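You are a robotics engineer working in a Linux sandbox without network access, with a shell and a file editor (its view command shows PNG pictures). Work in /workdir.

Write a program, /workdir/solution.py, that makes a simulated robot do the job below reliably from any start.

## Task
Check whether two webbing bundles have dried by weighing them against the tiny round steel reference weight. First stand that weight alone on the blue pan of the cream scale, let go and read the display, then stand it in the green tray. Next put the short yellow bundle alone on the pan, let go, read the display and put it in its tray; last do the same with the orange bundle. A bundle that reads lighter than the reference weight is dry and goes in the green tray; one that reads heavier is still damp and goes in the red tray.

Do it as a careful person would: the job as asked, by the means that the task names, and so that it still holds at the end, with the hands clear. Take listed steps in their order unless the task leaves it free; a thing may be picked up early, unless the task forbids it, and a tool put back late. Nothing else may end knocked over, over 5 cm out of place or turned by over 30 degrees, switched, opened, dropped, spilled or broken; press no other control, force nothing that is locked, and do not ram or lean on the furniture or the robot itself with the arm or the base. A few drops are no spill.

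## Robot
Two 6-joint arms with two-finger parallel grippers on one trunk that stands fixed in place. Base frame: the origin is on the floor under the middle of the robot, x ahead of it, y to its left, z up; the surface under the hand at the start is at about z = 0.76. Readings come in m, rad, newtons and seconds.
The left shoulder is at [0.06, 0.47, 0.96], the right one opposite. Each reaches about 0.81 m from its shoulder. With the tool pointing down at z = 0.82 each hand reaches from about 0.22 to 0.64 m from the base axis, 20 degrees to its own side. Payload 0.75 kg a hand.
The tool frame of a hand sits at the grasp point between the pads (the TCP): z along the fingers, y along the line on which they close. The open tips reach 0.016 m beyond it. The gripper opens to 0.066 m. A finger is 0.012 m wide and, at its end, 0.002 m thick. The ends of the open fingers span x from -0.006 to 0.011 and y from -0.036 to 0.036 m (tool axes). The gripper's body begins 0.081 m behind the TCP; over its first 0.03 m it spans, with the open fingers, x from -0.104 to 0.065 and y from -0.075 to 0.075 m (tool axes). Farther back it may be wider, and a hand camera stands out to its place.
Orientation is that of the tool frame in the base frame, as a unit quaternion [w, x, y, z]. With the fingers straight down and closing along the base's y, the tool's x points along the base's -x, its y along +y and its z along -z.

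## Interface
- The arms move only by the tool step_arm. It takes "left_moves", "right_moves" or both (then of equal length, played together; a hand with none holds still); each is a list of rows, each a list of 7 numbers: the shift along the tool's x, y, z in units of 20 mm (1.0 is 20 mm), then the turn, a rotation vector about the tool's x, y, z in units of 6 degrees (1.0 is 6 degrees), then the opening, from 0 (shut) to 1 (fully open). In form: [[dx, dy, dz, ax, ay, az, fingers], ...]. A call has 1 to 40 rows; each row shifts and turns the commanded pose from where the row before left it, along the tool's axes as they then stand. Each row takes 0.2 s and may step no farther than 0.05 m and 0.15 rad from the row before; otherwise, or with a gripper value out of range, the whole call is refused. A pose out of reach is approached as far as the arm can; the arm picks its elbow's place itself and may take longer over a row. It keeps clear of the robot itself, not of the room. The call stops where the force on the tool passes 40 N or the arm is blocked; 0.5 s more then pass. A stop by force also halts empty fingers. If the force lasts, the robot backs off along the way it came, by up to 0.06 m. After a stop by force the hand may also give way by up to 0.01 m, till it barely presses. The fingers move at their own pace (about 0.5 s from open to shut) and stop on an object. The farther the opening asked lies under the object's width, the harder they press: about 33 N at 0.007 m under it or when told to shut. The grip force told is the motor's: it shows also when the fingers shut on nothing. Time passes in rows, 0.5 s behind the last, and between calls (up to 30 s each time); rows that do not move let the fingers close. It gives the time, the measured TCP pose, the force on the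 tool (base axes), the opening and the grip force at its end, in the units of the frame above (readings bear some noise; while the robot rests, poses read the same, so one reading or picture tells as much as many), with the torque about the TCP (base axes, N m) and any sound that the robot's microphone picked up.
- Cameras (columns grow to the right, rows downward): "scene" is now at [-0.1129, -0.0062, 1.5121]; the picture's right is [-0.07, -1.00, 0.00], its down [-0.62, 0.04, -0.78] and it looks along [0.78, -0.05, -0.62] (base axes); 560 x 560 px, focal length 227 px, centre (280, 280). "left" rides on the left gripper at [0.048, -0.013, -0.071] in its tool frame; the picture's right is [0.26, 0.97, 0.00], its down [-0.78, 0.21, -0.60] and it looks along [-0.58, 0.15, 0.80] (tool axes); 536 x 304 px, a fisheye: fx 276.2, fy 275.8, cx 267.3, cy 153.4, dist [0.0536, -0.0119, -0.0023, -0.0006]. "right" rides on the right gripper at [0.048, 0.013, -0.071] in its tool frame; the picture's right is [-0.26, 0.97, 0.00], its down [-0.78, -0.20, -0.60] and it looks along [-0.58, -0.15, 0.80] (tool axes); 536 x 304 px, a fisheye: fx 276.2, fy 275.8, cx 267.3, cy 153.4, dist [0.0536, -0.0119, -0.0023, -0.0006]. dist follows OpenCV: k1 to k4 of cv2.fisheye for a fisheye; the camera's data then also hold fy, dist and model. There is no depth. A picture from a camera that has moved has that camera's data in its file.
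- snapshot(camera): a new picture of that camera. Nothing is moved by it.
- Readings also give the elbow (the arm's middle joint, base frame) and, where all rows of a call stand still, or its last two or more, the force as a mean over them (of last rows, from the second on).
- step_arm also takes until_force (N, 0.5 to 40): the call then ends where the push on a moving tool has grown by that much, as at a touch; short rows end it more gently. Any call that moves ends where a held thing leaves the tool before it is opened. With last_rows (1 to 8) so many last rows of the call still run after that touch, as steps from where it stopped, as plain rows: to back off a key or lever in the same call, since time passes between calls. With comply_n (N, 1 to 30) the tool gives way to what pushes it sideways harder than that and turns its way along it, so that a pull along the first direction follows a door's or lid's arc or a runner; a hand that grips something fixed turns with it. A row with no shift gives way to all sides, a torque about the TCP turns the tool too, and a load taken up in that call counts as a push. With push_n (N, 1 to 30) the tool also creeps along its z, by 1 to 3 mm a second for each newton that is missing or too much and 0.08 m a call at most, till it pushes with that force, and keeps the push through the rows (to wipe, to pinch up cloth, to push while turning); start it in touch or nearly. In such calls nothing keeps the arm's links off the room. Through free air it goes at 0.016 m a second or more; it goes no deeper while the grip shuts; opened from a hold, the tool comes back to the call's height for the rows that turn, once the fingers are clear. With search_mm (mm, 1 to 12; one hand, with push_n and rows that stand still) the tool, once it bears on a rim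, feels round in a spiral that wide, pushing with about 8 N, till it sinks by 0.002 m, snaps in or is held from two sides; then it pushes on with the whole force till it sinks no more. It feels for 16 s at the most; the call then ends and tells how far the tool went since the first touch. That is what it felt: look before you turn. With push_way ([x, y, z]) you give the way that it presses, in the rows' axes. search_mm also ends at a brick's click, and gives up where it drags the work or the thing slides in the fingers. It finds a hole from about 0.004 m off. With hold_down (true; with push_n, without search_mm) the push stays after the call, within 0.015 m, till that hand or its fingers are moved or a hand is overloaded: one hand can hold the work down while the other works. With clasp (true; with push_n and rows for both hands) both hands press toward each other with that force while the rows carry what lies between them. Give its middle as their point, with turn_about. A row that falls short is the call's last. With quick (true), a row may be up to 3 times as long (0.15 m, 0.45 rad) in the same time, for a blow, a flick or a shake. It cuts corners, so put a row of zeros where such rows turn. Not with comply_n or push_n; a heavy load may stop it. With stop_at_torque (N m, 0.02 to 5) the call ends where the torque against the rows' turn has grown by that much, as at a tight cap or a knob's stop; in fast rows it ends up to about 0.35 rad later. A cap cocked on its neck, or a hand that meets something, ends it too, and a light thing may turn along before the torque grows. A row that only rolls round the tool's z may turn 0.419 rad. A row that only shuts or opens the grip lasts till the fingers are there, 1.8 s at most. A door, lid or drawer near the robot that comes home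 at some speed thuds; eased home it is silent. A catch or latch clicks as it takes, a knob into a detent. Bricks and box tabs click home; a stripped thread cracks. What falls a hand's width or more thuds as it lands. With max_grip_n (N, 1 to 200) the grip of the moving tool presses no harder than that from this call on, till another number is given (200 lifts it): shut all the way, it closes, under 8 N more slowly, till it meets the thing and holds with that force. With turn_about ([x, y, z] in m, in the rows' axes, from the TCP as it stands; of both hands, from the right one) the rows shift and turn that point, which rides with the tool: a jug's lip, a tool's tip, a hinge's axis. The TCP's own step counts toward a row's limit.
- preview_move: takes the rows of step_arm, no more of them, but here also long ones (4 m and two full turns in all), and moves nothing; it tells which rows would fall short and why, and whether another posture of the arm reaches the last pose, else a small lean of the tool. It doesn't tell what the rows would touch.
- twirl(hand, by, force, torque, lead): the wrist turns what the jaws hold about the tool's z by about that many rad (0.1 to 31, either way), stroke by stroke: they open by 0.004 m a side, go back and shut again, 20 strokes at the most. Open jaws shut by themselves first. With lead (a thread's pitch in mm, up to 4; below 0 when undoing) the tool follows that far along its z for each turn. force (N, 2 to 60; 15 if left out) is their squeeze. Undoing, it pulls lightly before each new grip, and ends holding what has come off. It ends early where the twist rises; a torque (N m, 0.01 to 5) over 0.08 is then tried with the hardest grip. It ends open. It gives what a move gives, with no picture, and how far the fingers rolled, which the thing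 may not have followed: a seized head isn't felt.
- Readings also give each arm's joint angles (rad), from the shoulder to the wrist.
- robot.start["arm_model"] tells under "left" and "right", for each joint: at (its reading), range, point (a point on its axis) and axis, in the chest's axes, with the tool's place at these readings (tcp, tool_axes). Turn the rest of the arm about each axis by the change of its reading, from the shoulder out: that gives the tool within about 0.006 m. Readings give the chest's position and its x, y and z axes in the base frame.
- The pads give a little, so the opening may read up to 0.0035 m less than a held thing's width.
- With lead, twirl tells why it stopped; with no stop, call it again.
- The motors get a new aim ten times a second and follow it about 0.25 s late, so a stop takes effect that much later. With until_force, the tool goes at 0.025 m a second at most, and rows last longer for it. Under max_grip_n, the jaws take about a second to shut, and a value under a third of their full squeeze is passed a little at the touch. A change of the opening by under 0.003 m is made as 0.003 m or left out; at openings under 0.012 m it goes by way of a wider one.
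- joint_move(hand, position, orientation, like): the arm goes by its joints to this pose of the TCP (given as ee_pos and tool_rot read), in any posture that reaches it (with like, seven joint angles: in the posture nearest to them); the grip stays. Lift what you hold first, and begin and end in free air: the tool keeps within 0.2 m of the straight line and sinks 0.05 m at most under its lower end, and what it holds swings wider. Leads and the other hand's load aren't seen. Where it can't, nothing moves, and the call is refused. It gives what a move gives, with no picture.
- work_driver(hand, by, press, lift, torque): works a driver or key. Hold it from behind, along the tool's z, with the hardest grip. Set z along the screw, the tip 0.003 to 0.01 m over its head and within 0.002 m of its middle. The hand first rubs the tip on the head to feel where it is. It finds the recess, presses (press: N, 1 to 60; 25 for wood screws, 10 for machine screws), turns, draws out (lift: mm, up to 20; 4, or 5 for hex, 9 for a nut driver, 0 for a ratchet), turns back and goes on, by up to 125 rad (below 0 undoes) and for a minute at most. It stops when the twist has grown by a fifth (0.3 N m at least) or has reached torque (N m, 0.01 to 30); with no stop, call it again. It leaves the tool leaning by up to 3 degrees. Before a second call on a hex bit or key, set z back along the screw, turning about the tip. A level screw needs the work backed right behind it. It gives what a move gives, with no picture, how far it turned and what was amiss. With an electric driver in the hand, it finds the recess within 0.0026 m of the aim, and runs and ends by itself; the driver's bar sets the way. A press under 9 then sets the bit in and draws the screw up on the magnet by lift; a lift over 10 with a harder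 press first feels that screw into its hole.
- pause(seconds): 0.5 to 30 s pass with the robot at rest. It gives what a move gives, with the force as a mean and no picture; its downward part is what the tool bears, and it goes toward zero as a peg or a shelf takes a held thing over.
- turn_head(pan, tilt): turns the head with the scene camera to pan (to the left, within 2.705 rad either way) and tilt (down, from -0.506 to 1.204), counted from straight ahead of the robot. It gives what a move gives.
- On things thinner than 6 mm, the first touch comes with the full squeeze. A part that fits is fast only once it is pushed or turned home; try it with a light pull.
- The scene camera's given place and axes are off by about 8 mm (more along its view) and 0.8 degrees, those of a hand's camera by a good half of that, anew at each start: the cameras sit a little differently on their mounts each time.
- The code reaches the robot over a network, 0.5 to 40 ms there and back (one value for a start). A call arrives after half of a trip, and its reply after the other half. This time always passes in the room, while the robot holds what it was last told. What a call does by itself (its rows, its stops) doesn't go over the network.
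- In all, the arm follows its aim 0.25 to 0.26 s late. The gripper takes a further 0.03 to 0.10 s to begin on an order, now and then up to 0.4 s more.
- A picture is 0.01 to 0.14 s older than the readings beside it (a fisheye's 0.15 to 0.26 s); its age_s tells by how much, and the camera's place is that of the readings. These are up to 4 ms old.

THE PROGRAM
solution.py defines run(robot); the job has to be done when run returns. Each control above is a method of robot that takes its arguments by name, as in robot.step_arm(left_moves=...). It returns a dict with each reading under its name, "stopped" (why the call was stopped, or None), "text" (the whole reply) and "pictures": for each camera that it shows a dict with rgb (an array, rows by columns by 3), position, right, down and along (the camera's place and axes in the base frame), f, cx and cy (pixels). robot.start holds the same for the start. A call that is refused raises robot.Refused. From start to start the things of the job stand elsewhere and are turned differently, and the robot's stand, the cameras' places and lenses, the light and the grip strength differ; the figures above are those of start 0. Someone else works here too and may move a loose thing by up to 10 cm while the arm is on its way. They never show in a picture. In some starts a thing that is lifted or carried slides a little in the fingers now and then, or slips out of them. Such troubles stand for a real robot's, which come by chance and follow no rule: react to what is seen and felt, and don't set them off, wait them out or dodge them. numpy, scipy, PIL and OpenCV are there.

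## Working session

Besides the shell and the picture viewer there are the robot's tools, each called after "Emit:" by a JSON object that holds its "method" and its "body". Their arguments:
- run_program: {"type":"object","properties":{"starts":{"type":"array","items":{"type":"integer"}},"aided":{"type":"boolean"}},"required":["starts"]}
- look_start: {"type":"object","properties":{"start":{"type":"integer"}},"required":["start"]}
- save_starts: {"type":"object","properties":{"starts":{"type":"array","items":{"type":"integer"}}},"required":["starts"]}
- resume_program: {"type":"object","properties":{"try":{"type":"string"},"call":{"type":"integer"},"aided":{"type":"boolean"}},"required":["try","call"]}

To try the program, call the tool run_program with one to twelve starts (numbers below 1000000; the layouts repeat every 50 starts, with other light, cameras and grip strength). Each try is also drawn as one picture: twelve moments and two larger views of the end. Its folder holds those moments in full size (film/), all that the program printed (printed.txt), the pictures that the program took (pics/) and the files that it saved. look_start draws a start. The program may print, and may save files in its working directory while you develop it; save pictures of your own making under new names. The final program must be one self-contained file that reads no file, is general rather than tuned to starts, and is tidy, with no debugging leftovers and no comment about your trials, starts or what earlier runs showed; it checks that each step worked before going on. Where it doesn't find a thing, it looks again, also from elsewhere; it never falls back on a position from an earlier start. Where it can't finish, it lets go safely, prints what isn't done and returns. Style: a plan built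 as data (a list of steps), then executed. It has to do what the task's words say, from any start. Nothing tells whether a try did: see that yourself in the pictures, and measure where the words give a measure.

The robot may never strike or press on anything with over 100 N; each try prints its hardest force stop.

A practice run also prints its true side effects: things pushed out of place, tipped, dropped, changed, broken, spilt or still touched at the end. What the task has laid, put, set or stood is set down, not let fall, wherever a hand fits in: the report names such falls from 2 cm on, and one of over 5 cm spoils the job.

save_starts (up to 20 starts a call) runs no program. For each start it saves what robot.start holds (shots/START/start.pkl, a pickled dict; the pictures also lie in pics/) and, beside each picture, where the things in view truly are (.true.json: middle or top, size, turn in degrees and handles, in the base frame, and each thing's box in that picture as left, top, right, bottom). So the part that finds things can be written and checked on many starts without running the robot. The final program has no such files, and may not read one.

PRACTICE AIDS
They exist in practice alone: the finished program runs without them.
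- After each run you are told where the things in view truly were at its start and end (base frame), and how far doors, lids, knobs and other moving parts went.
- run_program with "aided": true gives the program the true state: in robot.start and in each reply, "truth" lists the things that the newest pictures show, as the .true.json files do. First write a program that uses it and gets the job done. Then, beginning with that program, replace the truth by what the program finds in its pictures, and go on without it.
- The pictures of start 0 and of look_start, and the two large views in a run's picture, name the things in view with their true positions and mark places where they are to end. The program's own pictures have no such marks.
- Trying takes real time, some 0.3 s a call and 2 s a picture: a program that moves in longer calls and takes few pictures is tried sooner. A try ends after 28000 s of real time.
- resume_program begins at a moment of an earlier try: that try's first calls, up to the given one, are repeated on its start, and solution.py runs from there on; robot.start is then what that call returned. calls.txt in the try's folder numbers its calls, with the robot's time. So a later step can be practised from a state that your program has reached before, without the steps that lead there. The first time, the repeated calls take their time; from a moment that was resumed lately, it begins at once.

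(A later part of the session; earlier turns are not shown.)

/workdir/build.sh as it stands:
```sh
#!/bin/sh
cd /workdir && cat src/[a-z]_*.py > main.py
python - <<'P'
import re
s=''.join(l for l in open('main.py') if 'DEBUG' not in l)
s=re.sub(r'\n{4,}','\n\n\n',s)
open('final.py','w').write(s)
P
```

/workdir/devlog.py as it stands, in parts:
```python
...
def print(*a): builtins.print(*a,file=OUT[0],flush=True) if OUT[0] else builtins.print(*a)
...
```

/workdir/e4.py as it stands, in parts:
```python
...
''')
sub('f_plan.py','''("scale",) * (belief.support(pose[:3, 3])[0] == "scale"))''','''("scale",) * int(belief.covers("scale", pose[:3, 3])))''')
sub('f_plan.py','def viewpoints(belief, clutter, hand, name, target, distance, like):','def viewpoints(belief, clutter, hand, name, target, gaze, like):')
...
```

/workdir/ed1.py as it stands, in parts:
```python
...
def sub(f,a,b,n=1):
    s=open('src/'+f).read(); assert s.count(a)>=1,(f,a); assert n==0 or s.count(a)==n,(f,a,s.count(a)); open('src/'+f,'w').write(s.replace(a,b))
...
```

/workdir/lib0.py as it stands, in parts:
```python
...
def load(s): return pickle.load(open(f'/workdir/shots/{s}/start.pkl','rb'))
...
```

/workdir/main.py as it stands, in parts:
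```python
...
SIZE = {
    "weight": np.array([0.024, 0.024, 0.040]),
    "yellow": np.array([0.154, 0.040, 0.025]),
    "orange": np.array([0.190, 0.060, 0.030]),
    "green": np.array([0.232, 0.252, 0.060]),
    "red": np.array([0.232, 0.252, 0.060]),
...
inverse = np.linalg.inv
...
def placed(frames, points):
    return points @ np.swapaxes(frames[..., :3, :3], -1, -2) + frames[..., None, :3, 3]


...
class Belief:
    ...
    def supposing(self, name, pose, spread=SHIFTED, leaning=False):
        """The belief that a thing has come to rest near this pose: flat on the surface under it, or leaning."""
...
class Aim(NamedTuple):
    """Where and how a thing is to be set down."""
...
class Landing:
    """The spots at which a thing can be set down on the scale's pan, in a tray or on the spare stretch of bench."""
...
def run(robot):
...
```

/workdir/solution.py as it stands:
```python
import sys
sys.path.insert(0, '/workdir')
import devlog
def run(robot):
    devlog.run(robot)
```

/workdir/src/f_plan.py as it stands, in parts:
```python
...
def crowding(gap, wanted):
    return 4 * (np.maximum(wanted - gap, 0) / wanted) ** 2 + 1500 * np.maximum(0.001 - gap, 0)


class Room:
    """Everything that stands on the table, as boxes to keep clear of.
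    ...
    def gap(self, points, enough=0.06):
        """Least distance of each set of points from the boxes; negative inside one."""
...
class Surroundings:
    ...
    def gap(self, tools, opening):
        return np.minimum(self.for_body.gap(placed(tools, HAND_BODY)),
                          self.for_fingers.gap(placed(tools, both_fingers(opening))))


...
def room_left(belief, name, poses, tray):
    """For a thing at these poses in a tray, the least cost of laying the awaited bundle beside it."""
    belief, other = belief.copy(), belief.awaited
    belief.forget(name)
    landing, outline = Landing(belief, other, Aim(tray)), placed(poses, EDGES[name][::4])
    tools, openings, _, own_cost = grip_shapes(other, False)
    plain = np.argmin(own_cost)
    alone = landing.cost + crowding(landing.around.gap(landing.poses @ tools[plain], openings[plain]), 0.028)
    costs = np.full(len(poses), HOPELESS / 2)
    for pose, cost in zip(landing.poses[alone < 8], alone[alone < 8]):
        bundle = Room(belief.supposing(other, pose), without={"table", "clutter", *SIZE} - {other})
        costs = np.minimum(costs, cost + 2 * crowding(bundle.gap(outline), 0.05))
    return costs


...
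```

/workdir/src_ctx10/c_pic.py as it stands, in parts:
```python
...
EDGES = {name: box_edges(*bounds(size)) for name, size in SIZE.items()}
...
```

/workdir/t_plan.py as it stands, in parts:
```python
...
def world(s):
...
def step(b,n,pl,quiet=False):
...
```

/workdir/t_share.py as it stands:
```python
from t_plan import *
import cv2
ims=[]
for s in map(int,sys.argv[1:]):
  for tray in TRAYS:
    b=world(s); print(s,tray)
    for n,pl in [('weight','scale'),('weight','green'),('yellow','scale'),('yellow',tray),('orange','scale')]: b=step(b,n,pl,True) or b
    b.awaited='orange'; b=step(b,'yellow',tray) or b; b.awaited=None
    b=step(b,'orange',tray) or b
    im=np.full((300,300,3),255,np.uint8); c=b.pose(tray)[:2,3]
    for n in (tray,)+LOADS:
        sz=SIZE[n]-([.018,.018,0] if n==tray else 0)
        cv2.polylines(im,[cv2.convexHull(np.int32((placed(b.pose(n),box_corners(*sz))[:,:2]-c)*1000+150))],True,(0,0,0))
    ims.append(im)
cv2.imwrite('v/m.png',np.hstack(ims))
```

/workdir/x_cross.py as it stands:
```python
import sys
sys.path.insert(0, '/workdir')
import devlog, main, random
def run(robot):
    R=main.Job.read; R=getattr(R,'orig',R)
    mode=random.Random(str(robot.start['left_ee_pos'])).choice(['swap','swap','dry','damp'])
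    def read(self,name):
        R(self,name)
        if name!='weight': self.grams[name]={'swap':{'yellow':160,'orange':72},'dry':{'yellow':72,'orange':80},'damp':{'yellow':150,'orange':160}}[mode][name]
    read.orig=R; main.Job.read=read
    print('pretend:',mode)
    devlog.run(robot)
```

```bash
cd /workdir; python - <<'P'
from ed1 import *
sub('f_plan.py','''        bundle = Room(belief.supposing(other, pose), without={"table", "clutter", *SIZE} - {other})
        costs = np.minimum(costs, cost + 2 * crowding(bundle.gap(outline), 0.05))
    return costs
''','''        gap = (np.abs(placed(inverse(pose), outline)[..., :2]) - SIZE[other][:2] / 2).max(-1).min(-1)
        costs = np.minimum(costs, cost + 2 * crowding(gap, 0.05))
    return costs - costs.min()
''',1)
sub('f_plan.py','"""For a thing at these poses in a tray, the least cost of laying the awaited bundle beside it."""','"""For a thing at these poses in a tray, what it adds to the cost of laying the awaited bundle beside it."""',1)
P
./build.sh; time python t_share.py 0 9 38 | cut -c1-230
```

```text
0 green
   yel gre ben** r C5.3 [ 0.411 -0.27   0.789] hd -75 tilt-10 roll  0 op64 clr 14 off  5 q6 1.6 -> [ 0.445 -0.575  0.785] hd -75 tilt-10 roll  0 c0.2 clr30 [1.8 0.2 0.9 0.9] 20.8s
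   yel gre gre r C6.5 [ 0.435 -0.543  0.788] hd -76 tilt 10 roll  4 op66 clr 54 off-29 q6 1.4 -> [ 0.408 -0.252  0.792] hd  -1 tilt 10 roll  4 c5.4 clr20 [ 2.  -0.1  0.5  0.6] 23.0s
   ora gre sca* l C7.9 [0.521 0.061 0.89 ] hd -90 tilt 40 roll  0 op66 clr 38 off  4 q6 1.3 -> [0.506 0.02  0.89 ] hd -90 tilt 40 roll  0 c1.8 clr38 [ 1.  -0.7  1.   1.2] 1.2s
   ora gre ben** r C7.7 [0.506 0.001 0.89 ] hd  90 tilt 40 roll  0 op66 clr 38 off-14 q6 -1.2 -> [ 0.444 -0.57   0.786] hd -90 tilt 40 roll  0 c0.5 clr38 [ 2.  -0.9  0.9  2.3] 1.9s
   ora gre gre r C4.6 [ 0.444 -0.586  0.786] hd -90 tilt 10 roll  0 op66 clr 40 off  1 q6 1.6 -> [ 0.451 -0.324  0.79 ] hd  -0 tilt 10 roll  0 c3.0 clr10 [ 2.  -0.1  0.6  0.5] 1.1s
0 red
   yel red red l C2.4 [0.535 0.348 0.79 ] hd  45 tilt  0 roll -4 op66 clr 41 off  3 q6 -1.0 -> [0.523 0.287 0.79 ] hd   0 tilt  0 roll -4 c2.2 clr21 [ 1.4 -0.1  1.  -0.3] 11.1s
   ora red red l C4.8 [0.521 0.083 0.888] hd  90 tilt-20 roll  0 op66 clr 60 off 26 q6 -2.1 -> [0.546 0.374 0.788] hd  -0 tilt-20 roll  0 c1.8 clr16 [ 1.  -0.1  1.6 -0.2] 0.3s
9 green
   yel gre ben** r C5.3 [ 0.411 -0.27   0.789] hd -75 tilt-10 roll  0 op64 clr 14 off -5 q6 1.6 -> [ 0.445 -0.575  0.785] hd -75 tilt-10 roll  0 c0.2 clr30 [1.8 0.2 0.9 0.9] 20.6s
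   yel gre gre r C6.9 [ 0.447 -0.572  0.787] hd -75 tilt  0 roll -9 op57 clr 18 off -3 q6 1.1 -> [ 0.453 -0.351  0.791] hd  -0 tilt  0 roll -9 c6.1 clr5 [ 1.8 -0.2  0.9  0.5] 22.1s
   ora gre sca* l C7.9 [0.521 0.06  0.89 ] hd -90 tilt 40 roll  0 op66 clr 38 off -4 q6 1.3 -> [0.506 0.019 0.89 ] hd -90 tilt 40 roll  0 c1.8 clr38 [ 1.  -0.7  1.   1.2] 1.2s
   ora gre ben** r C7.7 [0.506 0.    0.89 ] hd  90 tilt 40 roll  0 op66 clr 38 off 14 q6 -1.2 -> [ 0.444 -0.57   0.786] hd -90 tilt 40 roll  0 c0.5 clr38 [ 2.  -0.9  0.9  2.3] 2.0s
   ora gre gre r C4.6 [ 0.444 -0.586  0.786] hd -90 tilt 10 roll  0 op66 clr 40 off -1 q6 1.6 -> [ 0.451 -0.28   0.79 ] hd  -0 tilt 10 roll  0 c3.0 clr10 [ 1.9 -0.1  0.6  0.6] 0.9s
9 red
   yel red red l C2.4 [0.535 0.348 0.79 ] hd  45 tilt  0 roll -4 op66 clr 41 off -3 q6 -1.0 -> [0.523 0.287 0.79 ] hd  -0 tilt  0 roll -4 c2.1 clr22 [ 1.4 -0.1  1.  -0.3] 11.1s
   ora red red l C4.9 [0.521 0.082 0.888] hd  90 tilt-20 roll  0 op66 clr 60 off-26 q6 -2.1 -> [0.546 0.374 0.788] hd  -0 tilt-20 roll  0 c1.8 clr16 [ 1.  -0.1  1.6 -0.2] 0.3s
38 green
   yel gre ben** r C5.2 [ 0.464 -0.36   0.79 ] hd -45 tilt 10 roll  0 op64 clr 28 off -1 q6 1.3 -> [ 0.444 -0.636  0.786] hd -75 tilt 10 roll  0 c0.2 clr39 [ 1.9 -0.2  0.7  1.1] 24.4s
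   yel gre gre r C6.8 [ 0.447 -0.637  0.787] hd -75 tilt  0 roll -9 op57 clr 18 off -3 q6 1.0 -> [ 0.453 -0.401  0.791] hd  -0 tilt  0 roll -9 c6.1 clr5 [ 1.9 -0.2  0.8  0.4] 25.0s
   ora gre sca* l C7.4 [0.558 0.018 0.89 ] hd -60 tilt 40 roll  0 op66 clr 38 off-14 q6 0.6 -> [0.521 0.02  0.89 ] hd -90 tilt 40 roll  0 c1.2 clr38 [ 0.9 -0.7  1.   1.2] 1.1s
   ora gre ben** r C8.0 [ 0.521 -0.008  0.89 ] hd  90 tilt 40 roll  0 op66 clr 38 off 14 q6 -1.2 -> [ 0.444 -0.62   0.786] hd -90 tilt 40 roll  0 c0.4 clr38 [ 2.  -1.   0.9  2.3] 2.2s
   ora gre gre r C4.6 [ 0.444 -0.636  0.786] hd -90 tilt 10 roll  0 op66 clr 40 off -1 q6 1.4 -> [ 0.451 -0.33   0.79 ] hd  -0 tilt 10 roll  0 c3.0 clr10 [ 2.  -0.1  0.6  0.5] 0.9s
38 red
   yel red red l C2.4 [0.535 0.298 0.79 ] hd  45 tilt  0 roll -4 op66 clr 41 off  3 q6 -1.1 -> [0.523 0.237 0.79 ] hd   0 tilt  0 roll -4 c2.1 clr22 [ 1.3 -0.1  1.  -0.4] 12.2s
   ora red sca* l C6.7 [0.558 0.018 0.89 ] hd -60 tilt 40 roll  0 op66 clr 38 off-14 q6 0.6 -> [0.558 0.018 0.89 ] hd -60 tilt 40 roll  0 c0.4 clr38 [ 1.  -0.4  0.7  0.6] 0.7s
   ora red red l C9.9 [0.549 0.034 0.89 ] hd -60 tilt 30 roll  0 op66 clr 55 off-32 q6 0.5 -> [0.488 0.309 0.79 ] hd  -0 tilt 30 roll  0 c6.1 clr7 [ 2.   0.9  0.3 -1.3] 1.3s
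real	3m27.917s
user	3m26.714s
sys	0m1.213s
```

```bash
cd /workdir; cat > /tmp/p.py <<'P'
import sys; sys.path.insert(0,'/workdir')
from t_plan import *
import cProfile,pstats
b=world(0)
for n,pl in [('weight','scale'),('weight','green'),('yellow','scale'),('yellow','green'),('orange','scale')]: b=step(b,n,pl,True) or b
b.awaited='orange'
cProfile.run("L=Landing(b,'yellow',Aim('green'))",'/tmp/prof'); pstats.Stats('/tmp/prof').sort_stats('cumtime').print_stats(8)
print(len(L.poses),len(EDGES['yellow']))
P
python /tmp/p.py | tail -22; grep -n "def placed" -A8 src/b_geom.py; grep -n "EDGES" src/b_geom.py src/c_pic.py src/e_see.py | head
```

```text
Wed Dec 30 09:22:51 2026    /tmp/prof

         8667 function calls (8584 primitive calls) in 0.192 seconds

   Ordered by: cumulative time
   List reduced from 146 to 8 due to restriction <8>

   ncalls  tottime  percall  cumtime  percall filename:lineno(function)
        1    0.000    0.000    0.192    0.192 {built-in method builtins.exec}
        1    0.001    0.001    0.192    0.192 <string>:1(<module>)
      2/1    0.002    0.001    0.191    0.191 /workdir/main.py:1264(__init__)
        1    0.015    0.015    0.164    0.164 /workdir/main.py:1297(room_left)
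      356    0.120    0.000    0.120    0.000 {method 'reduce' of 'numpy.ufunc' objects}
      140    0.000    0.000    0.094    0.001 {method 'max' of 'numpy.ndarray' objects}
        4    0.008    0.002    0.079    0.020 /workdir/main.py:1170(gap)


884 76
41:def placed(frames, points):
42-    return points @ np.swapaxes(frames[..., :3, :3], -1, -2) + frames[..., None, :3, 3]
43-
44-
45-def unit(vectors):
46-    return vectors / np.maximum(np.linalg.norm(vectors, axis=-1, keepdims=True), 1e-12)
47-
48-
49-def grid(*axes):
src/c_pic.py:178:    planes = unit(np.cross(seen[BOX_EDGES[:, 0]], seen[BOX_EDGES[:, 1]]))
src/c_pic.py:190:BOX_EDGES = np.array([(k, k | bit) for k in range(8) for bit in (1, 2, 4) if not k & bit])
src/c_pic.py:192:EDGES = {name: box_edges(*bounds(size)) for name, size in SIZE.items()}
src/e_see.py:27:                  + [picture.hull(placed(belief.view(picture, name), EDGES[name]), 5) for name in held], axis=0)
src/e_see.py:178:        near = picture.hull(placed(belief.view(picture, name), EDGES[name]), 12)
src/e_see.py:305:    scale = picture.hull(placed(belief.view(picture, "scale"), EDGES["scale"]), 5)
```

```bash
cd /workdir; cp x_cross.py solution.py; python - <<'P'
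import pickle,random
for s in range(50):
    st=pickle.load(open(f'shots/{s}/start.pkl','rb'))
    print(s,random.Random(str(st['left_ee_pos'])).choice(['swap','swap','dry','damp']),end='; ')
P
```

```text
0 damp; 1 damp; 2 swap; 3 damp; 4 swap; 5 dry; 6 swap; 7 swap; 8 swap; 9 swap; 10 dry; 11 dry; 12 swap; 13 swap; 14 swap; 15 swap; 16 dry; 17 damp; 18 swap; 19 dry; 20 dry; 21 dry; 22 swap; 23 swap; 24 swap; 25 swap; 26 swap; 27 swap; 28 damp; 29 swap; 30 swap; 31 swap; 32 swap; 33 dry; 34 swap; 35 damp; 36 damp; 37 dry; 38 swap; 39 swap; 40 swap; 41 dry; 42 damp; 43 swap; 44 swap; 45 damp; 46 damp; 47 damp; 48 dry; 49 swap; 
```

Emit:
{"method": "run_program", "body": {"starts": [0,9,38,5,10,17], "aided": true}}

```text
start 0: the program ran to its end; ended at 615 s after 333 calls; force stops 0; side effects: none; picture: runs/028_start0/film.png
truly, at the start (base frame, m): check weight middle [0.365, -0.493, 0.78], turned 110.0 degrees; counting scale pan top [0.58, 0.043, 0.864], turned -90.0 degrees; green pass tray top [0.45, -0.28, 0.764], turned 90.0 degrees; webbing bundle middle [0.475, -0.455, 0.772], turned 170.0 degrees; webbing bundle middle [0.35, 0.32, 0.775], turned 90.0 degrees; red reject tray top [0.52, 0.33, 0.764], turned 90.0 degrees; counting scale tare button middle [0.383, -0.047, 0.829], slid to -0.0 (shut 0.0, open 0.004); counting scale middle [0.525, 0.043, 0.812], turned -90.0 degrees; pass tray middle [0.45, -0.28, 0.79], turned 90.0 degrees
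truly, at the end (base frame, m): check weight middle [0.455, -0.203, 0.784], turned 128.0 degrees; counting scale pan top [0.58, 0.043, 0.864], turned -90.0 degrees; green pass tray top [0.451, -0.279, 0.764], turned 90.0 degrees; webbing bundle middle [0.519, 0.29, 0.776], turned -180.0 degrees; webbing bundle middle [0.523, 0.37, 0.779], turned -1.0 degrees; red reject tray top [0.52, 0.33, 0.764], turned 90.0 degrees; pass tray middle [0.451, -0.279, 0.79], turned 90.0 degrees; reject tray middle [0.52, 0.33, 0.79], turned 90.0 degrees
truly, parts that move: counting scale tare button slides from 0 (shut) to 4 (open) mm: -0 at the start, -0 to -0 on the way, -0 at the end
pretend: damp
weight: set down, scale
weight: reads 100 g
weight: set down, green
yellow: set down, scale
yellow: reads 72 g
yellow: set down, red
orange: set down, scale
orange: reads 160 g
yellow: set down, red
orange: set down, red
Done: weight in the green tray, yellow in the red tray, orange in the red tray
calls 333 pictures 93 time 614.8

start 9: the program ran to its end; ended at 649 s after 361 calls; force stops 0; side effects: none; picture: runs/028_start9/film.png
truly, at the start (base frame, m): check weight middle [0.397, -0.499, 0.78], turned 85.0 degrees; counting scale pan top [0.58, 0.042, 0.864], turned -90.0 degrees; green pass tray top [0.45, -0.28, 0.764], turned 90.0 degrees; webbing bundle middle [0.512, -0.492, 0.772], turned -85.0 degrees; webbing bundle middle [0.314, 0.389, 0.775], turned -89.0 degrees; red reject tray top [0.52, 0.33, 0.764], turned 90.0 degrees; counting scale tare button middle [0.383, -0.048, 0.829], slid to -0.0 (shut 0.0, open 0.004); counting scale middle [0.525, 0.042, 0.812], turned -90.0 degrees; pass tray middle [0.45, -0.28, 0.79],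 turned 90.0 degrees; reject tray middle [0.52, 0.33, 0.79], turned 90.0 degrees
truly, at the end (base frame, m): check weight middle [0.459, -0.203, 0.784], turned 90.0 degrees; counting scale pan top [0.58, 0.042, 0.864], turned -90.0 degrees; green pass tray top [0.451, -0.279, 0.764], turned 90.0 degrees; webbing bundle middle [0.541, 0.346, 0.776], turned -134.0 degrees; webbing bundle middle [0.445, -0.307, 0.779], turned -47.0 degrees; red reject tray top [0.522, 0.33, 0.764], turned 90.0 degrees; pass tray middle [0.451, -0.279, 0.79], turned 90.0 degrees; reject tray middle [0.522, 0.33, 0.79], turned 90.0 degrees
truly, parts that move: counting scale tare button slides from 0 (shut) to 4 (open) mm: -0 at the start, -0 to -0 on the way, -0 at the end
pretend: swap
weight: set down, scale
weight: reads 100 g
weight: set down, green
yellow: set down, scale
yellow: reads 72 g
setback: yellow has slipped out of the fingers
yellow: set down, red
orange: set down, scale
orange: reads 160 g
orange: set down, green
Done: weight in the green tray, yellow in the red tray, orange in the green tray
calls 361 pictures 103 time 648.6

start 38: the program ran to its end; ended at 603 s after 336 calls; force stops 0; side effects: none; picture: runs/028_start38/film.png
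truly, at the start (base frame, m): check weight middle [0.399, -0.533, 0.78], turned 64.0 degrees; counting scale pan top [0.58, -0.008, 0.864], turned -90.0 degrees; green pass tray top [0.45, -0.33, 0.764], turned 90.0 degrees; webbing bundle middle [0.491, -0.542, 0.772], turned 95.0 degrees; webbing bundle middle [0.345, 0.333, 0.775], turned 83.0 degrees; red reject tray top [0.52, 0.28, 0.764], turned 90.0 degrees; counting scale tare button middle [0.383, -0.098, 0.829], slid to -0.0 (shut 0.0, open 0.004); counting scale middle [0.525, -0.008, 0.812], turned -90.0 degrees; pass tray middle [0.45, -0.33, 0.79], turned 90.0 degrees; reject tray middle [0.52, 0.28, 0.79], turned 90.0 degrees; webbing bundle middle [0.679, -0.33, 0.864], turned 92.0 degrees; webbing bundle middle [0.679, -0.33, 0.784], turned 90.0 degrees
truly, at the end (base frame, m): check weight middle [0.433, -0.264, 0.784], turned 98.0 degrees; counting scale pan top [0.58, -0.007, 0.864], turned -90.0 degrees; green pass tray top [0.455, -0.328, 0.764], turned 90.0 degrees; webbing bundle middle [0.542, 0.298, 0.776], turned 44.0 degrees; webbing bundle middle [0.484, -0.334, 0.779], turned -106.0 degrees; red reject tray top [0.522, 0.279, 0.764], turned 90.0 degrees; pass tray middle [0.455, -0.328, 0.79], turned 90.0 degrees; reject tray middle [0.522, 0.279, 0.79], turned 90.0 degrees; counting scale tare button middle [0.383, -0.097, 0.829], slid to -0.0 (shut 0.0, open 0.004)
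truly, parts that move: counting scale tare button slides from 0 (shut) to 4 (open) mm: -0 at the start, -0 to -0 on the way, -0 at the end
pretend: swap
weight: set down, scale
weight: reads 100 g
weight: set down, green
yellow: set down, scale
yellow: reads 72 g
yellow: set down, red
orange: set down, scale
orange: reads 160 g
orange: set down, green
Done: weight in the green tray, yellow in the red tray, orange in the green tray
calls 336 pictures 93 time 603.2

start 5: the program ran to its end; ended at 779 s after 416 calls; force stops 0; side effects: none; picture: runs/028_start5/film.png
truly, at the start (base frame, m): check weight middle [0.364, -0.472, 0.78], turned 178.0 degrees; counting scale pan top [0.58, 0.043, 0.864], turned -90.0 degrees; green pass tray top [0.45, -0.28, 0.764], turned 90.0 degrees; webbing bundle middle [0.467, -0.484, 0.772], turned 139.0 degrees; webbing bundle middle [0.353, 0.422, 0.775], turned -84.0 degrees; red reject tray top [0.52, 0.33, 0.764], turned 90.0 degrees; counting scale tare button middle [0.383, -0.047, 0.829], slid to -0.0 (shut 0.0, open 0.004); pass tray middle [0.45, -0.28, 0.79], turned 90.0 degrees; counting scale middle [0.525, 0.043, 0.812], turned -90.0 degrees; webbing bundle middle [0.679, -0.28, 0.864], turned 92.0 degrees; reject tray middle [0.52, 0.33, 0.79], turned 90.0 degrees; webbing bundle middle [0.679, -0.28, 0.784], turned 90.0 degrees
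truly, at the end (base frame, m): check weight middle [0.446, -0.204, 0.784], turned -165.0 degrees; counting scale pan top [0.58, 0.043, 0.864], turned -90.0 degrees; green pass tray top [0.456, -0.278, 0.764], turned 90.0 degrees; webbing bundle middle [0.465, -0.244, 0.776], turned -179.0 degrees; webbing bundle middle [0.447, -0.317, 0.779], turned -179.0 degrees; red reject tray top [0.52, 0.33, 0.764], turned 90.0 degrees; pass tray middle [0.456, -0.278, 0.79], turned 90.0 degrees; reject tray middle [0.52, 0.33, 0.79], turned 90.0 degrees
truly, parts that move: counting scale tare button slides from 0 (shut) to 4 (open) mm: -0 at the start, -0 to -0 on the way, -0 at the end
pretend: dry
weight: set down, scale
weight: reads 100 g
weight: set down, green
yellow: set down, scale
yellow: reads 72 g
yellow: set down, green
orange: set down, scale
orange: reads 160 g
yellow: set down, green
orange: set down, green
Done: weight in the green tray, yellow in the green tray, orange in the green tray
calls 416 pictures 116 time 779.2

start 10: the program ran to its end; ended at 1410 s after 672 calls; force stops 0; side effects: webbing bundle tipped; webbing bundle on the floor; picture: runs/028_start10/film.png
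truly, at the start (base frame, m): check weight middle [0.368, -0.468, 0.78], turned 126.0 degrees; counting scale pan top [0.58, 0.042, 0.864], turned -90.0 degrees; green pass tray top [0.45, -0.28, 0.764], turned 90.0 degrees; webbing bundle middle [0.493, -0.5, 0.772], turned 93.0 degrees; webbing bundle middle [0.352, 0.334, 0.775], turned -95.0 degrees; red reject tray top [0.52, 0.33, 0.764], turned 90.0 degrees; counting scale tare button middle [0.383, -0.048, 0.829], slid to -0.0 (shut 0.0, open 0.004); pass tray middle [0.45, -0.28, 0.79], turned 90.0 degrees; webbing bundle middle [0.679, -0.28, 0.864], turned 92.0 degrees; counting scale middle [0.525, 0.042, 0.812], turned -90.0 degrees; webbing bundle middle [0.679, -0.28, 0.784], turned 90.0 degrees; webbing bundle middle [0.649, -0.585, 0.864], turned 88.0 degrees; webbing bundle middle [0.79, -0.28, 0.864], turned 91.0 degrees
truly, at the end (base frame, m): check weight middle [0.457, -0.198, 0.784], turned -17.0 degrees; counting scale pan top [0.58, 0.043, 0.864], turned -90.0 degrees; green pass tray top [0.452, -0.279, 0.764], turned 90.0 degrees; webbing bundle middle [0.44, -0.252, 0.776], turned 180.0 degrees; webbing bundle middle [-0.081, 0.368, 0.03], turned 116.0 degrees; red reject tray top [0.52, 0.33, 0.764], turned 90.0 degrees; pass tray middle [0.452, -0.279, 0.79], turned 90.0 degrees; reject tray middle [0.52, 0.33, 0.79], turned 90.0 degrees
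truly, parts that move: counting scale tare button slides from 0 (shut) to 4 (open) mm: -0 at the start, -0 to -0 on the way, -0 at the end
pretend: dry
setback: weight has slipped out of the fingers
weight: set down, scale
weight: reads 100 g
weight: set down, green
yellow: set down, scale
yellow: reads 72 g
setback: yellow has shifted in the fingers on its way down
yellow: set down, green
orange: set down, scale
orange: reads 160 g
yellow: set down, green
setback: orange has shifted in the fingers on its way down
Stopped: orange is not to be seen. Not done: sort orange; finish
calls 672 pictures 217 time 1409.5

start 17: the program ran to its end; ended at 670 s after 373 calls; force stops 0; side effects: none; picture: runs/028_start17/film.png
truly, at the start (base frame, m): check weight middle [0.362, -0.515, 0.78], turned -78.0 degrees; counting scale pan top [0.58, -0.008, 0.864], turned -90.0 degrees; green pass tray top [0.45, -0.33, 0.764], turned 90.0 degrees; webbing bundle middle [0.475, -0.505, 0.772], turned 170.0 degrees; webbing bundle middle [0.332, 0.279, 0.775], turned 87.0 degrees; red reject tray top [0.52, 0.28, 0.764], turned 90.0 degrees; counting scale tare button middle [0.383, -0.098, 0.829], slid to -0.0 (shut 0.0, open 0.004); pass tray middle [0.45, -0.33, 0.79], turned 90.0 degrees; counting scale middle [0.525, -0.008, 0.812], turned -90.0 degrees; webbing bundle middle [0.679, -0.33, 0.864], turned 92.0 degrees; webbing bundle middle [0.679, -0.33, 0.784], turned 90.0 degrees; reject tray middle [0.52, 0.28, 0.79], turned 90.0 degrees
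truly, at the end (base frame, m): check weight middle [0.437, -0.255, 0.784], turned -48.0 degrees; counting scale pan top [0.58, -0.007, 0.864], turned -90.0 degrees; green pass tray top [0.452, -0.329, 0.764], turned 90.0 degrees; webbing bundle middle [0.524, 0.233, 0.776], turned 0.0 degrees; webbing bundle middle [0.519, 0.323, 0.779], turned 14.0 degrees; red reject tray top [0.524, 0.279, 0.764], turned 89.0 degrees; pass tray middle [0.452, -0.329, 0.79], turned 90.0 degrees; counting scale tare button middle [0.383, -0.097, 0.829], slid to -0.0 (shut 0.0, open 0.004); reject tray middle [0.524, 0.279, 0.79], turned 89.0 degrees
truly, parts that move: counting scale tare button slides from 0 (shut) to 4 (open) mm: -0 at the start, -0 to -0 on the way, -0 at the end
pretend: damp
weight: set down, scale
weight: reads 100 g
weight: set down, green
yellow: set down, scale
yellow: reads 72 g
yellow: set down, red
orange: set down, scale
orange: reads 160 g
yellow: set down, red
orange: set down, red
Done: weight in the green tray, yellow in the red tray, orange in the red tray
calls 373 pictures 104 time 670.0
```

```bash
cd /workdir; grep -n ">>" runs/028_start10/dev.txt; awk '/orange: reads/{f=1} f' runs/028_start10/dev.txt | cut -c1-200 | sed -n 1,150p | grep -n "" | sed -n 55,150p
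```

```text
29:>> setback: weight has slipped out of the fingers
54:>> weight: set down, scale
58:>> weight: reads 100 g
83:>> weight: set down, green
107:>> yellow: set down, scale
111:>> yellow: reads 72 g
134:>> setback: yellow has shifted in the fingers on its way down
170:>> yellow: set down, green
196:>> orange: set down, scale
200:>> orange: reads 160 g
227:>> yellow: set down, green
300:>> setback: orange has shifted in the fingers on its way down
528:>> Stopped: orange is not to be seen. Not done: sort orange; finish
55: grip orange right [0.51  0.009 0.89 ] h90 t40 r-0 op66 gap3 off14 C8.1 ('bench', ('left', 'right'), False)
56: #364 r trav [ 0.491 -0.106  0.992] h90 t20 r0 err [3.0 -0.8 -0.2] rot [0.4 -0.1 0.0] F[4.7 3.3 7.0] op64.3
57: #366   look95 orange ok change [17.4 -12.3 -0.7] [-1.8 -0.7 2.0] true-err [9.9 14.9 -0.0] z0.879 -0.3 [('o', 0.016, 0.88, True)] 0.3s
58: #368   look96 orange ok change [-0.5 0.2 0.2] [0.1 0.3 0.0] true-err [9.6 14.9 -0.0] z0.879 -0.5 [('o', 0.016, 0.91, True)] 0.3s
59: grip orange right [0.508 0.008 0.89 ] h90 t40 r-0 op66 gap3 off14 C7.9 ('bench', ('left', 'right'), False)
60: #369 r trav [ 0.508 -0.055  0.965] h90 t40 r-0 err [0.4 -0.7 0.4] rot [0.0 0.3 -0.1] F[-21.6 -12.3 -3.5] op64.3
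61: #370   look97 orange ok change [-0.6 -6.4 -3.5] [-0.6 -0.3 0.2] true-err [9.0 14.5 -0.0] z0.879 -0.7 [('o', 0.016, 0.93, True)] 0.2s
62: #371 r move [0.508 0.007 0.935] h89 t40 r-0 err [0.7 -2.7 -1.0] rot [-0.1 0.3 0.2] F[-2.0 -2.8 3.7] op64.3
63: #372   look98 orange ok change [-3.3 -5.3 -0.0] [0.1 0.5 0.1] true-err [7.4 13.0 -0.0] z0.879 -0.9 [('o', 0.016, 0.92, True)] 0.3s
64: #373 r move [0.506 0.006 0.92 ] h89 t40 r-0 err [1.8 0.0 -1.2] rot [0.1 0.4 -0.3] F[6.4 4.2 5.3] op64.3
65: #374   look99 orange ok change [-0.0 -0.8 -1.1] [0.3 -0.1 -0.1] true-err [7.0 12.8 -0.0] z0.879 -1.3 [('o', 0.016, 0.88, True)] 0.3s
66: #375 r move [0.506 0.006 0.92 ] h89 t40 r-0 err [-0.6 -0.2 -0.0] rot [-0.0 -0.1 0.2] F[6.8 3.5 5.6] op64.3
67: #376   look100 orange ok change [-0.5 0.6 1.2] [0.2 0.2 -0.2] true-err [6.8 12.7 -0.0] z0.879 -1.4 [('o', 0.016, 0.89, True)] 0.3s
68: #377 r move [0.505 0.006 0.904] h89 t40 r-0 err [0.8 -1.0 1.6] rot [0.4 0.1 0.2] F[5.6 3.3 5.6] op64.3
69: #378 r move [0.505 0.006 0.89 ] h89 t40 r-0 err [1.4 -0.6 0.7] rot [0.4 0.2 0.2] F[3.6 1.9 4.8] op64.3
70: #380 r move [0.507 0.006 0.92 ] h88 t40 r-0 err [-0.4 -0.4 -8.5] rot [-0.4 0.6 0.2] F[-2.2 -1.7 -10.3] op55.1
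71: #381   look101 orange ok change [-0.5 -1.3 -0.1] [0.1 -0.2 0.7] true-err [4.0 12.7 0.3] z0.900 -0.6 [('o', 0.016, 0.95, True)] 0.4s
72: #383 r trav [ 0.445 -0.564  0.841] h-91 t41 r-0 err [-1.4 2.5 -1.2] rot [-0.0 1.0 -0.2] F[3.3 2.1 4.2] op55.1
73: #384   look102 orange ok change [-0.2 -0.0 0.1] [0.0 -0.7 0.3] true-err [32.4 8.1 4.6] z0.824 TILT7/1 1.5 [('o', 0.016, 0.97, True)] 0.5s
74: #385 r move [ 0.445 -0.563  0.821] h-91 t41 r-0 err [-0.5 1.4 -1.2] rot [0.1 0.4 0.1] F[-11.6 -1.9 3.7] op55.1
75: #395 touch err 4.0 F[2.0 -0.6 -3.0]
76: #395 let go [ 0.445 -0.562  0.786] h-92 t41 r0 thing [ 0.447 -0.577  0.761] tilt 0.4
77: #397 r move [ 0.445 -0.561  0.826] h-92 t41 r0 err [0.9 1.3 1.8] rot [-0.4 0.5 0.1] F[-2.5 0.4 -8.4] op66.1
78: #398   look103 orange ok change [-3.9 -1.0 -0.5] [-3.6 1.4 -3.2] true-err [29.4 10.6 -0.0] z0.775 1.8 [('o', 0.016, 0.54, True)] 0.4s
79: #399 r trav [ 0.27 -0.42  1.08] h-0 t0 r0 err [0.5 -0.5 0.7] rot [0.2 -0.2 0.2] F[5.3 1.6 1.9] op66.1
80: grip orange right [ 0.446 -0.579  0.785] h-90 t0 r0 op66 gap3 off-3 C5.2 ('green', (), False)
81: #403 r trav [ 0.443 -0.491  0.926] h-75 t0 r0 err [-1.9 0.9 2.6] rot [0.2 -0.2 0.1] F[-5.2 0.8 0.7] op66.1
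82: #404   look105 orange ok change [-2.1 -8.5 10.3] [-1.7 1.2 0.4] true-err [29.2 10.8 -0.0] z0.775 1.6 [('o', 0.016, 0.9, True)] 0.3s
83: #406   look106 orange ok change [-0.4 0.2 -0.4] [-0.0 0.6 0.0] true-err [29.1 10.9 -0.0] z0.775 1.4 [('o', 0.016, 0.91, True)] 0.2s
84: grip orange right [ 0.446 -0.579  0.785] h-91 t0 r0 op66 gap3 off-3 C5.2 ('green', (), False)
85: #407 r trav [ 0.446 -0.554  0.86 ] h-91 t0 r0 err [1.0 0.8 5.1] rot [-0.2 -0.2 0.0] F[-0.9 0.8 2.3] op66.1
86: #408   look107 orange ok change [-7.5 2.8 -1.7] [-0.1 0.5 0.3] true-err [27.7 11.2 -0.0] z0.775 1.0 [('o', 0.016, 0.91, True)] 0.3s
87: #409 r move [ 0.445 -0.579  0.83 ] h-91 t0 r0 err [-1.9 -1.2 -0.2] rot [0.2 -0.4 -0.1] F[4.4 -0.3 6.8] op66.1
88: #410   look108 orange ok change [-4.5 1.3 -1.0] [-0.4 0.5 0.1] true-err [26.5 11.3 -0.0] z0.775 1.0 [('o', 0.016, 0.86, True)] 0.3s
89: #411 r move [ 0.443 -0.579  0.815] h-91 t0 r0 err [-0.7 1.0 0.7] rot [0.2 -0.0 -0.0] F[3.6 0.2 5.7] op66.1
90: #412   look109 orange ok change [-1.4 0.1 -0.7] [-0.3 0.5 0.1] true-err [26.1 11.3 -0.0] z0.775 0.9 [('o', 0.016, 0.79, True)] 0.3s
91: #413 r move [ 0.443 -0.579  0.799] h-91 t0 r0 err [-0.5 -1.3 1.2] rot [0.5 0.0 0.2] F[1.9 -0.5 5.3] op66.1
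92: #414 r move [ 0.443 -0.579  0.785] h-91 t0 r0 err [1.1 1.2 0.2] rot [-0.0 0.2 -0.2] F[4.7 0.0 5.1] op66.1
93: #416 r move [ 0.444 -0.577  0.815] h-91 t-0 r0 err [-1.5 0.6 -0.3] rot [0.1 0.0 0.2] F[-2.9 1.1 -10.9] op55.1
94: #417   look110 orange ok change [-0.6 -0.0 -1.2] [-1.3 -1.4 0.4] true-err [25.2 11.1 0.4] z0.803 1.1 [('o', 0.016, 0.98, True)] 0.4s
95: #418 r trav [ 0.455 -0.33   0.955] h-1 t1 r-2 err [0.4 -2.4 -1.8] rot [0.0 0.4 0.4] F[-3.6 -2.6 -6.6] op55.1
96: #419   look111 orange ok change [0.1 0.0 0.1] [-0.1 0.2 0.2] true-err [27.0 -2.4 3.7] z0.938 -1.5 [('o', 0.016, 0.98, True)] 0.4s
97: #420 r trav [ 0.454 -0.33   0.885] h-1 t1 r-2 err [-1.0 -0.2 -1.3] rot [0.1 0.2 0.3] F[2.4 2.0 5.7] op55.1
98: #421   look112 orange ok change [0.0 -0.0 0.0] [0.1 0.1 -0.1] true-err [28.6 -1.1 1.6] z0.871 -2.1 [('o', 0.016, 0.99, True)] 0.4s
99: #422 r move [ 0.454 -0.33   0.81 ] h-1 t1 r-2 err [4.0 0.3 9.4] rot [-0.4 -0.8 0.1] F[-1.0 -0.9 18.4] op55.1
100: #423   look113 orange ok change [6.2 0.2 1.6] [0.7 -18.1 -0.2] true-err [28.2 -1.5 0.2] z0.809 TILT18/17 -2.1 [('o', 0.016, 0.9, True)] 0.4s
101:>> setback: orange has shifted in the fingers on its way down
102: #424 r move [ 0.458 -0.329  0.899] h-1 t2 r-1 err [-0.1 0.2 0.5] rot [-0.3 0.2 -0.3] F[-1.1 -0.7 -10.6] op55.1
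103: #426   look114 orange ok change [-0.0 0.0 -0.1] [-0.0 -0.2 -0.1] true-err [27.6 -0.9 3.7] z0.886 TILT18/17 -1.8 [('o', 0.016, 0.98, True)] 0.4s
104: #428 r trav [0.522 0.062 0.944] h90 t19 r-1 err [-59.3 -60.6 -31.5] rot [-0.5 0.5 -0.3] F[3.0 2.6 4.2] op55.1
105: #429   look115 orange ok change [1.3 -0.1 -2.5] [-0.3 -1.0 0.2] true-err [27.1 -4.0 -1.2] z0.901 -1.7 [('o', 0.016, 0.98, True)] 0.4s
106: #430 r move [0.522 0.063 0.926] h90 t20 r-1 err [-54.4 -55.6 -23.6] rot [-0.3 0.2 0.4] F[-2.7 -4.1 1.5] op55.1
107: #436 touch err -2.2 F[-7.9 -8.3 -3.7]
108: #436 let go [0.47  0.009 0.893] h89 t21 r-1 thing [0.472 0.009 0.865] tilt 0.9
109:   !! 438 None ['heard: thud, thud']
110: #438 r move [0.47  0.009 0.933] h89 t21 r-1 err [-4.3 -5.4 -3.2] rot [0.1 0.3 0.3] F[6.3 7.6 -4.6] op66.1
111: #439   look116 orange FAIL change [0.0 0.0 0.0] [-0.0 -0.0 -0.0] true-err [554.5 -358.2 848.0] z0.031 TILT95/0 -27.2 [('o', 0.016, 0.04, True)] 0.2s
112: #440 r trav [ 0.27 -0.42  1.08] h-0 t0 r0 err [0.1 0.3 0.9] rot [0.1 0.0 0.1] F[9.9 1.7 7.3] op66.1
113: #444 r trav [ 0.382 -0.054  1.013] h45 t10 r0 err [-0.9 -2.1 2.4] rot [0.0 0.2 0.2] F[-12.4 -18.1 -8.6] op66.1
114: #445   look118 orange FAIL change [-3.6 13.7 10.2] [1.4 1.7 -1.5] true-err [552.5 -359.2 849.0] z0.030 TILT90/0 -27.2 [('o', 0.016, 0.03, True)] 0.7s
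115: #446 r trav [ 0.453 -0.099  1.013] h90 t10 r0 err [-1.7 0.4 0.9] rot [0.2 -0.0 0.1] F[-18.8 -16.1 -9.6] op66.1
116: #447   look119 orange FAIL change [0.0 0.0 0.0] [-0.0 0.0 -0.0] true-err [552.5 -359.2 849.0] z0.030 TILT90/0 -27.2 [('o', 0.016, 0.04, True)] 0.4s
117: #448 r trav [ 0.371 -0.061  1.031] h45 t10 r0 err [0.1 0.6 -3.8] rot [-0.2 0.2 -0.1] F[2.1 1.9 -1.3] op66.1
118: #449   look120 orange FAIL change [3.8 -0.7 -2.2] [-0.1 -0.2 -0.0] true-err [81.0 -368.0 -15.0] z0.030 TILT90/0 64.0  0.5s
119: #450 r trav [ 0.27 -0.42  1.08] h-0 t0 r0 err [2.1 -0.1 -0.3] rot [-0.0 -0.0 -0.2] F[6.4 2.4 5.6] op66.1
120: #457 r trav [ 0.369 -0.11   1.031] h45 t10 r0 err [0.7 1.3 1.8] rot [-0.1 -0.4 0.4] F[1.0 0.6 2.8] op66.1
121: #458   look123 orange FAIL change [7.7 1.5 -4.6] [0.1 -0.0 0.1] true-err [81.0 -368.0 -15.0] z0.030 TILT90/0 64.0 [('y', 0.016, 0.91, True)] 0.6s
122: #459 r trav [ 0.27 -0.42  1.08] h-0 t0 r0 err [1.1 2.0 0.9] rot [-0.1 0.1 -0.0] F[9.3 2.1 5.6] op66.1
123: #460 l trav [0.375 0.185 1.03 ] h-45 t10 r0 err [-1.7 0.6 5.4] rot [0.1 -0.8 -0.1] F[-10.9 10.7 -6.7] op66.1
124: #461   look124 orange FAIL change [7.2 4.0 -1.4] [0.3 -0.2 0.6] true-err [81.0 -368.0 -15.0] z0.030 TILT90/0 64.0  0.4s
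125: #462 l trav [0.27 0.42 1.08] h-0 t0 r0 err [3.0 -1.7 -1.1] rot [0.1 -0.2 0.5] F[10.0 -3.5 3.9] op66.1
126: #463 r trav [ 0.445 -0.057  1.007] h15 t20 r0 err [0.0 -0.4 -0.7] rot [0.0 0.1 0.2] F[-12.7 -18.8 -7.0] op66.1
127: #464   look125 orange FAIL change [0.0 0.0 0.0] [0.0 -0.0 0.0] true-err [81.0 -368.0 -15.0] z0.030 TILT90/0 64.0  0.1s
128: #465 r trav [ 0.235 -0.082  0.927] h30 t10 r0 err [0.1 -0.3 -2.9] rot [0.2 0.3 0.0] F[3.8 11.2 0.6] op66.1
129: #466   look126 orange FAIL change [5.6 9.6 1.4] [0.5 -0.2 -0.1] true-err [81.0 -368.0 -15.0] z0.030 TILT90/0 64.0  0.2s
130: #467 r trav [ 0.361 -0.131  0.945] h15 t0 r0 err [0.4 1.7 1.8] rot [-0.0 -0.3 0.1] F[2.0 2.8 1.5] op66.1
131: #468   look127 orange FAIL change [-18.9 0.9 9.7] [0.3 1.1 0.3] true-err [81.0 -368.0 -15.0] z0.030 TILT90/0 64.0 [('y', 0.016, 0.73, True)] 0.3s
132: #469 r trav [ 0.431 -0.131  0.945] h15 t0 r0 err [-0.3 -0.6 4.8] rot [-0.2 -0.5 0.2] F[-13.3 -11.7 -5.1] op66.1
133: #470   look128 orange FAIL change [2.5 -0.7 -2.4] [-0.1 -0.1 -0.1] true-err [81.0 -368.0 -15.0] z0.030 TILT90/0 64.0 [('y', 0.016, 0.85, True)] 0.7s
134: #471 r trav [ 0.291 -0.131  0.945] h15 t0 r0 err [0.1 0.6 -1.4] rot [0.2 0.1 -0.1] F[4.1 6.8 -1.1] op66.1
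135: #472   look129 orange FAIL change [-3.4 -0.7 2.6] [-0.1 0.3 0.1] true-err [81.0 -368.0 -15.0] z0.030 TILT90/0 64.0  0.2s
136: #473 r trav [ 0.27 -0.42  1.08] h-0 t0 r0 err [1.6 1.2 -0.7] rot [0.1 0.2 -0.0] F[3.8 0.6 -0.5] op66.1
137: #474 l trav [0.482 0.158 1.03 ] h-30 t10 r0 err [0.3 -0.7 4.7] rot [0.2 -0.4 -0.0] F[-18.9 15.7 -10.4] op66.1
138: #475   look130 orange FAIL change [0.0 0.0 0.0] [-0.0 -0.0 0.0]   0.1s
139: #476 l trav [0.242 0.158 0.926] h-30 t10 r0 err [2.4 -0.5 -2.7] rot [0.2 0.2 0.0] F[6.4 -10.9 -0.2] op66.1
140: #477   look131 orange FAIL change [2.8 -4.0 0.8] [-0.3 -0.2 -0.5]   0.2s
141: #478 l trav [0.27 0.42 1.08] h-0 t0 r0 err [2.5 -2.5 -1.5] rot [0.3 -0.1 0.3] F[5.3 -2.4 -1.1] op66.1
142: #479 r trav [ 0.378 -0.228  0.949] h30 t0 r0 err [-0.0 -2.4 4.9] rot [-0.2 -0.5 0.2] F[-5.7 -4.9 0.0] op66.1
143: #480   look132 orange FAIL change [4.0 4.1 1.8] [0.2 -0.0 -0.3] true-err [81.0 -368.0 -15.0] z0.030 TILT90/0 64.0 [('y', 0.016, 0.92, True)] 0.3s
144: #481 r trav [ 0.27 -0.42  1.08] h-0 t0 r0 err [0.8 0.8 -1.6] rot [0.2 0.2 -0.2] F[6.9 2.2 1.4] op66.1
145: #482 l trav [0.383 0.272 0.947] h-45 t0 r0 err [-2.1 1.2 3.1] rot [-0.2 -0.4 -0.1] F[-8.7 5.6 -0.6] op66.1
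146: #483   look133 orange FAIL change [-13.2 5.8 1.0] [0.6 0.7 0.6] true-err [81.0 -368.0 -15.0] z0.030 TILT90/0 64.0  0.2s
147: #484 l trav [0.453 0.272 0.947] h-45 t0 r0 err [0.2 0.1 5.6] rot [-0.2 -0.6 0.1] F[-12.3 6.6 -2.2] op66.1
148: #485   look134 orange FAIL change [-1.9 6.4 -0.6] [0.1 0.1 -0.2] true-err [81.0 -368.0 -15.0] z0.030 TILT90/0 64.0  0.2s
149: #486 l trav [0.294 0.291 0.926] h-45 t10 r0 err [2.5 -0.4 -0.9] rot [0.2 0.2 -0.1] F[9.7 -6.9 2.1] op66.1
150: #487   look135 orange FAIL change [1.3 -5.2 1.7] [-0.3 -0.1 -0.4] true-err [81.0 -368.0 -15.0] z0.030 TILT90/0 64.0  0.2s
```

```bash
cd /workdir; cat show.py; cat d2.py; python show.py 028_start10 102 105 111 112 2>&1 | tail -3
```

```text
# show.py RUN i j k ... : montage of logged looks with the belief drawn in
from cal2 import *
import sys,glob
run=sorted(glob.glob(f'runs/*{sys.argv[1]}'))[-1]; L=pickle.load(open(run+'/log.pkl','rb')); ims=[]
ids=[]
for a in sys.argv[2:]: ids+=list(range(int(a.split('-')[0]),int(a.split('-')[-1])+1))
z=2 if len(ids)<=4 else 1
for i in ids:
    e=L[i]; p=e['p']; b=e['b'] or (L[i+1]['b0'] if i+1<len(L) else e['b0'])
    names=[n for n in SIZE if b.knows(n) and (b.holder[n] in(None,p.camera))]
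    im=draw(b,p,names,z=2)
    if z==1: im=cv2.resize(im,None,fx=.6,fy=.6,interpolation=cv2.INTER_AREA)
    if p.camera=='scene': H,W=(608,1072) if z==2 else (365,643); im=cv2.resize(im[im.shape[0]//5:im.shape[0]//5+im.shape[1]*H//W],(W,H))
    cv2.putText(im,f"{i} {e['name']} {e['ok']}",(4,20),0,.7,(255,0,0),2); ims.append(im)
mont(ims,2 if z==2 else 3)
import pickle,sys,glob
import devlog,main
from main import *
run=sorted(glob.glob(f'runs/*{sys.argv[1]}'))[-1]; L=pickle.load(open(run+'/log.pkl','rb'))
for i in map(int,sys.argv[2:]):
    e=L[i]; b,p,n=e['b'],e['p'],e['name']
    r=see(b,p,n,False); print(i,n,r is not None,main.DEBUG); main.DEBUG.clear()
    if n in BUNDLES:
        top=b.view(p,n)@shift(z=SIZE[n][2])
        for xs in ([0],[-.03,.03]):
            px=p.project(placed(top,grid(xs,span(.01,.005),[0.]))); print(np.median(p.sample(p.hsv,px[None])[0],axis=0),p.sample(p.coloured(n),px[None]).mean(),np.median(p.sample(p.smooth,px[None])[0],axis=0))
```

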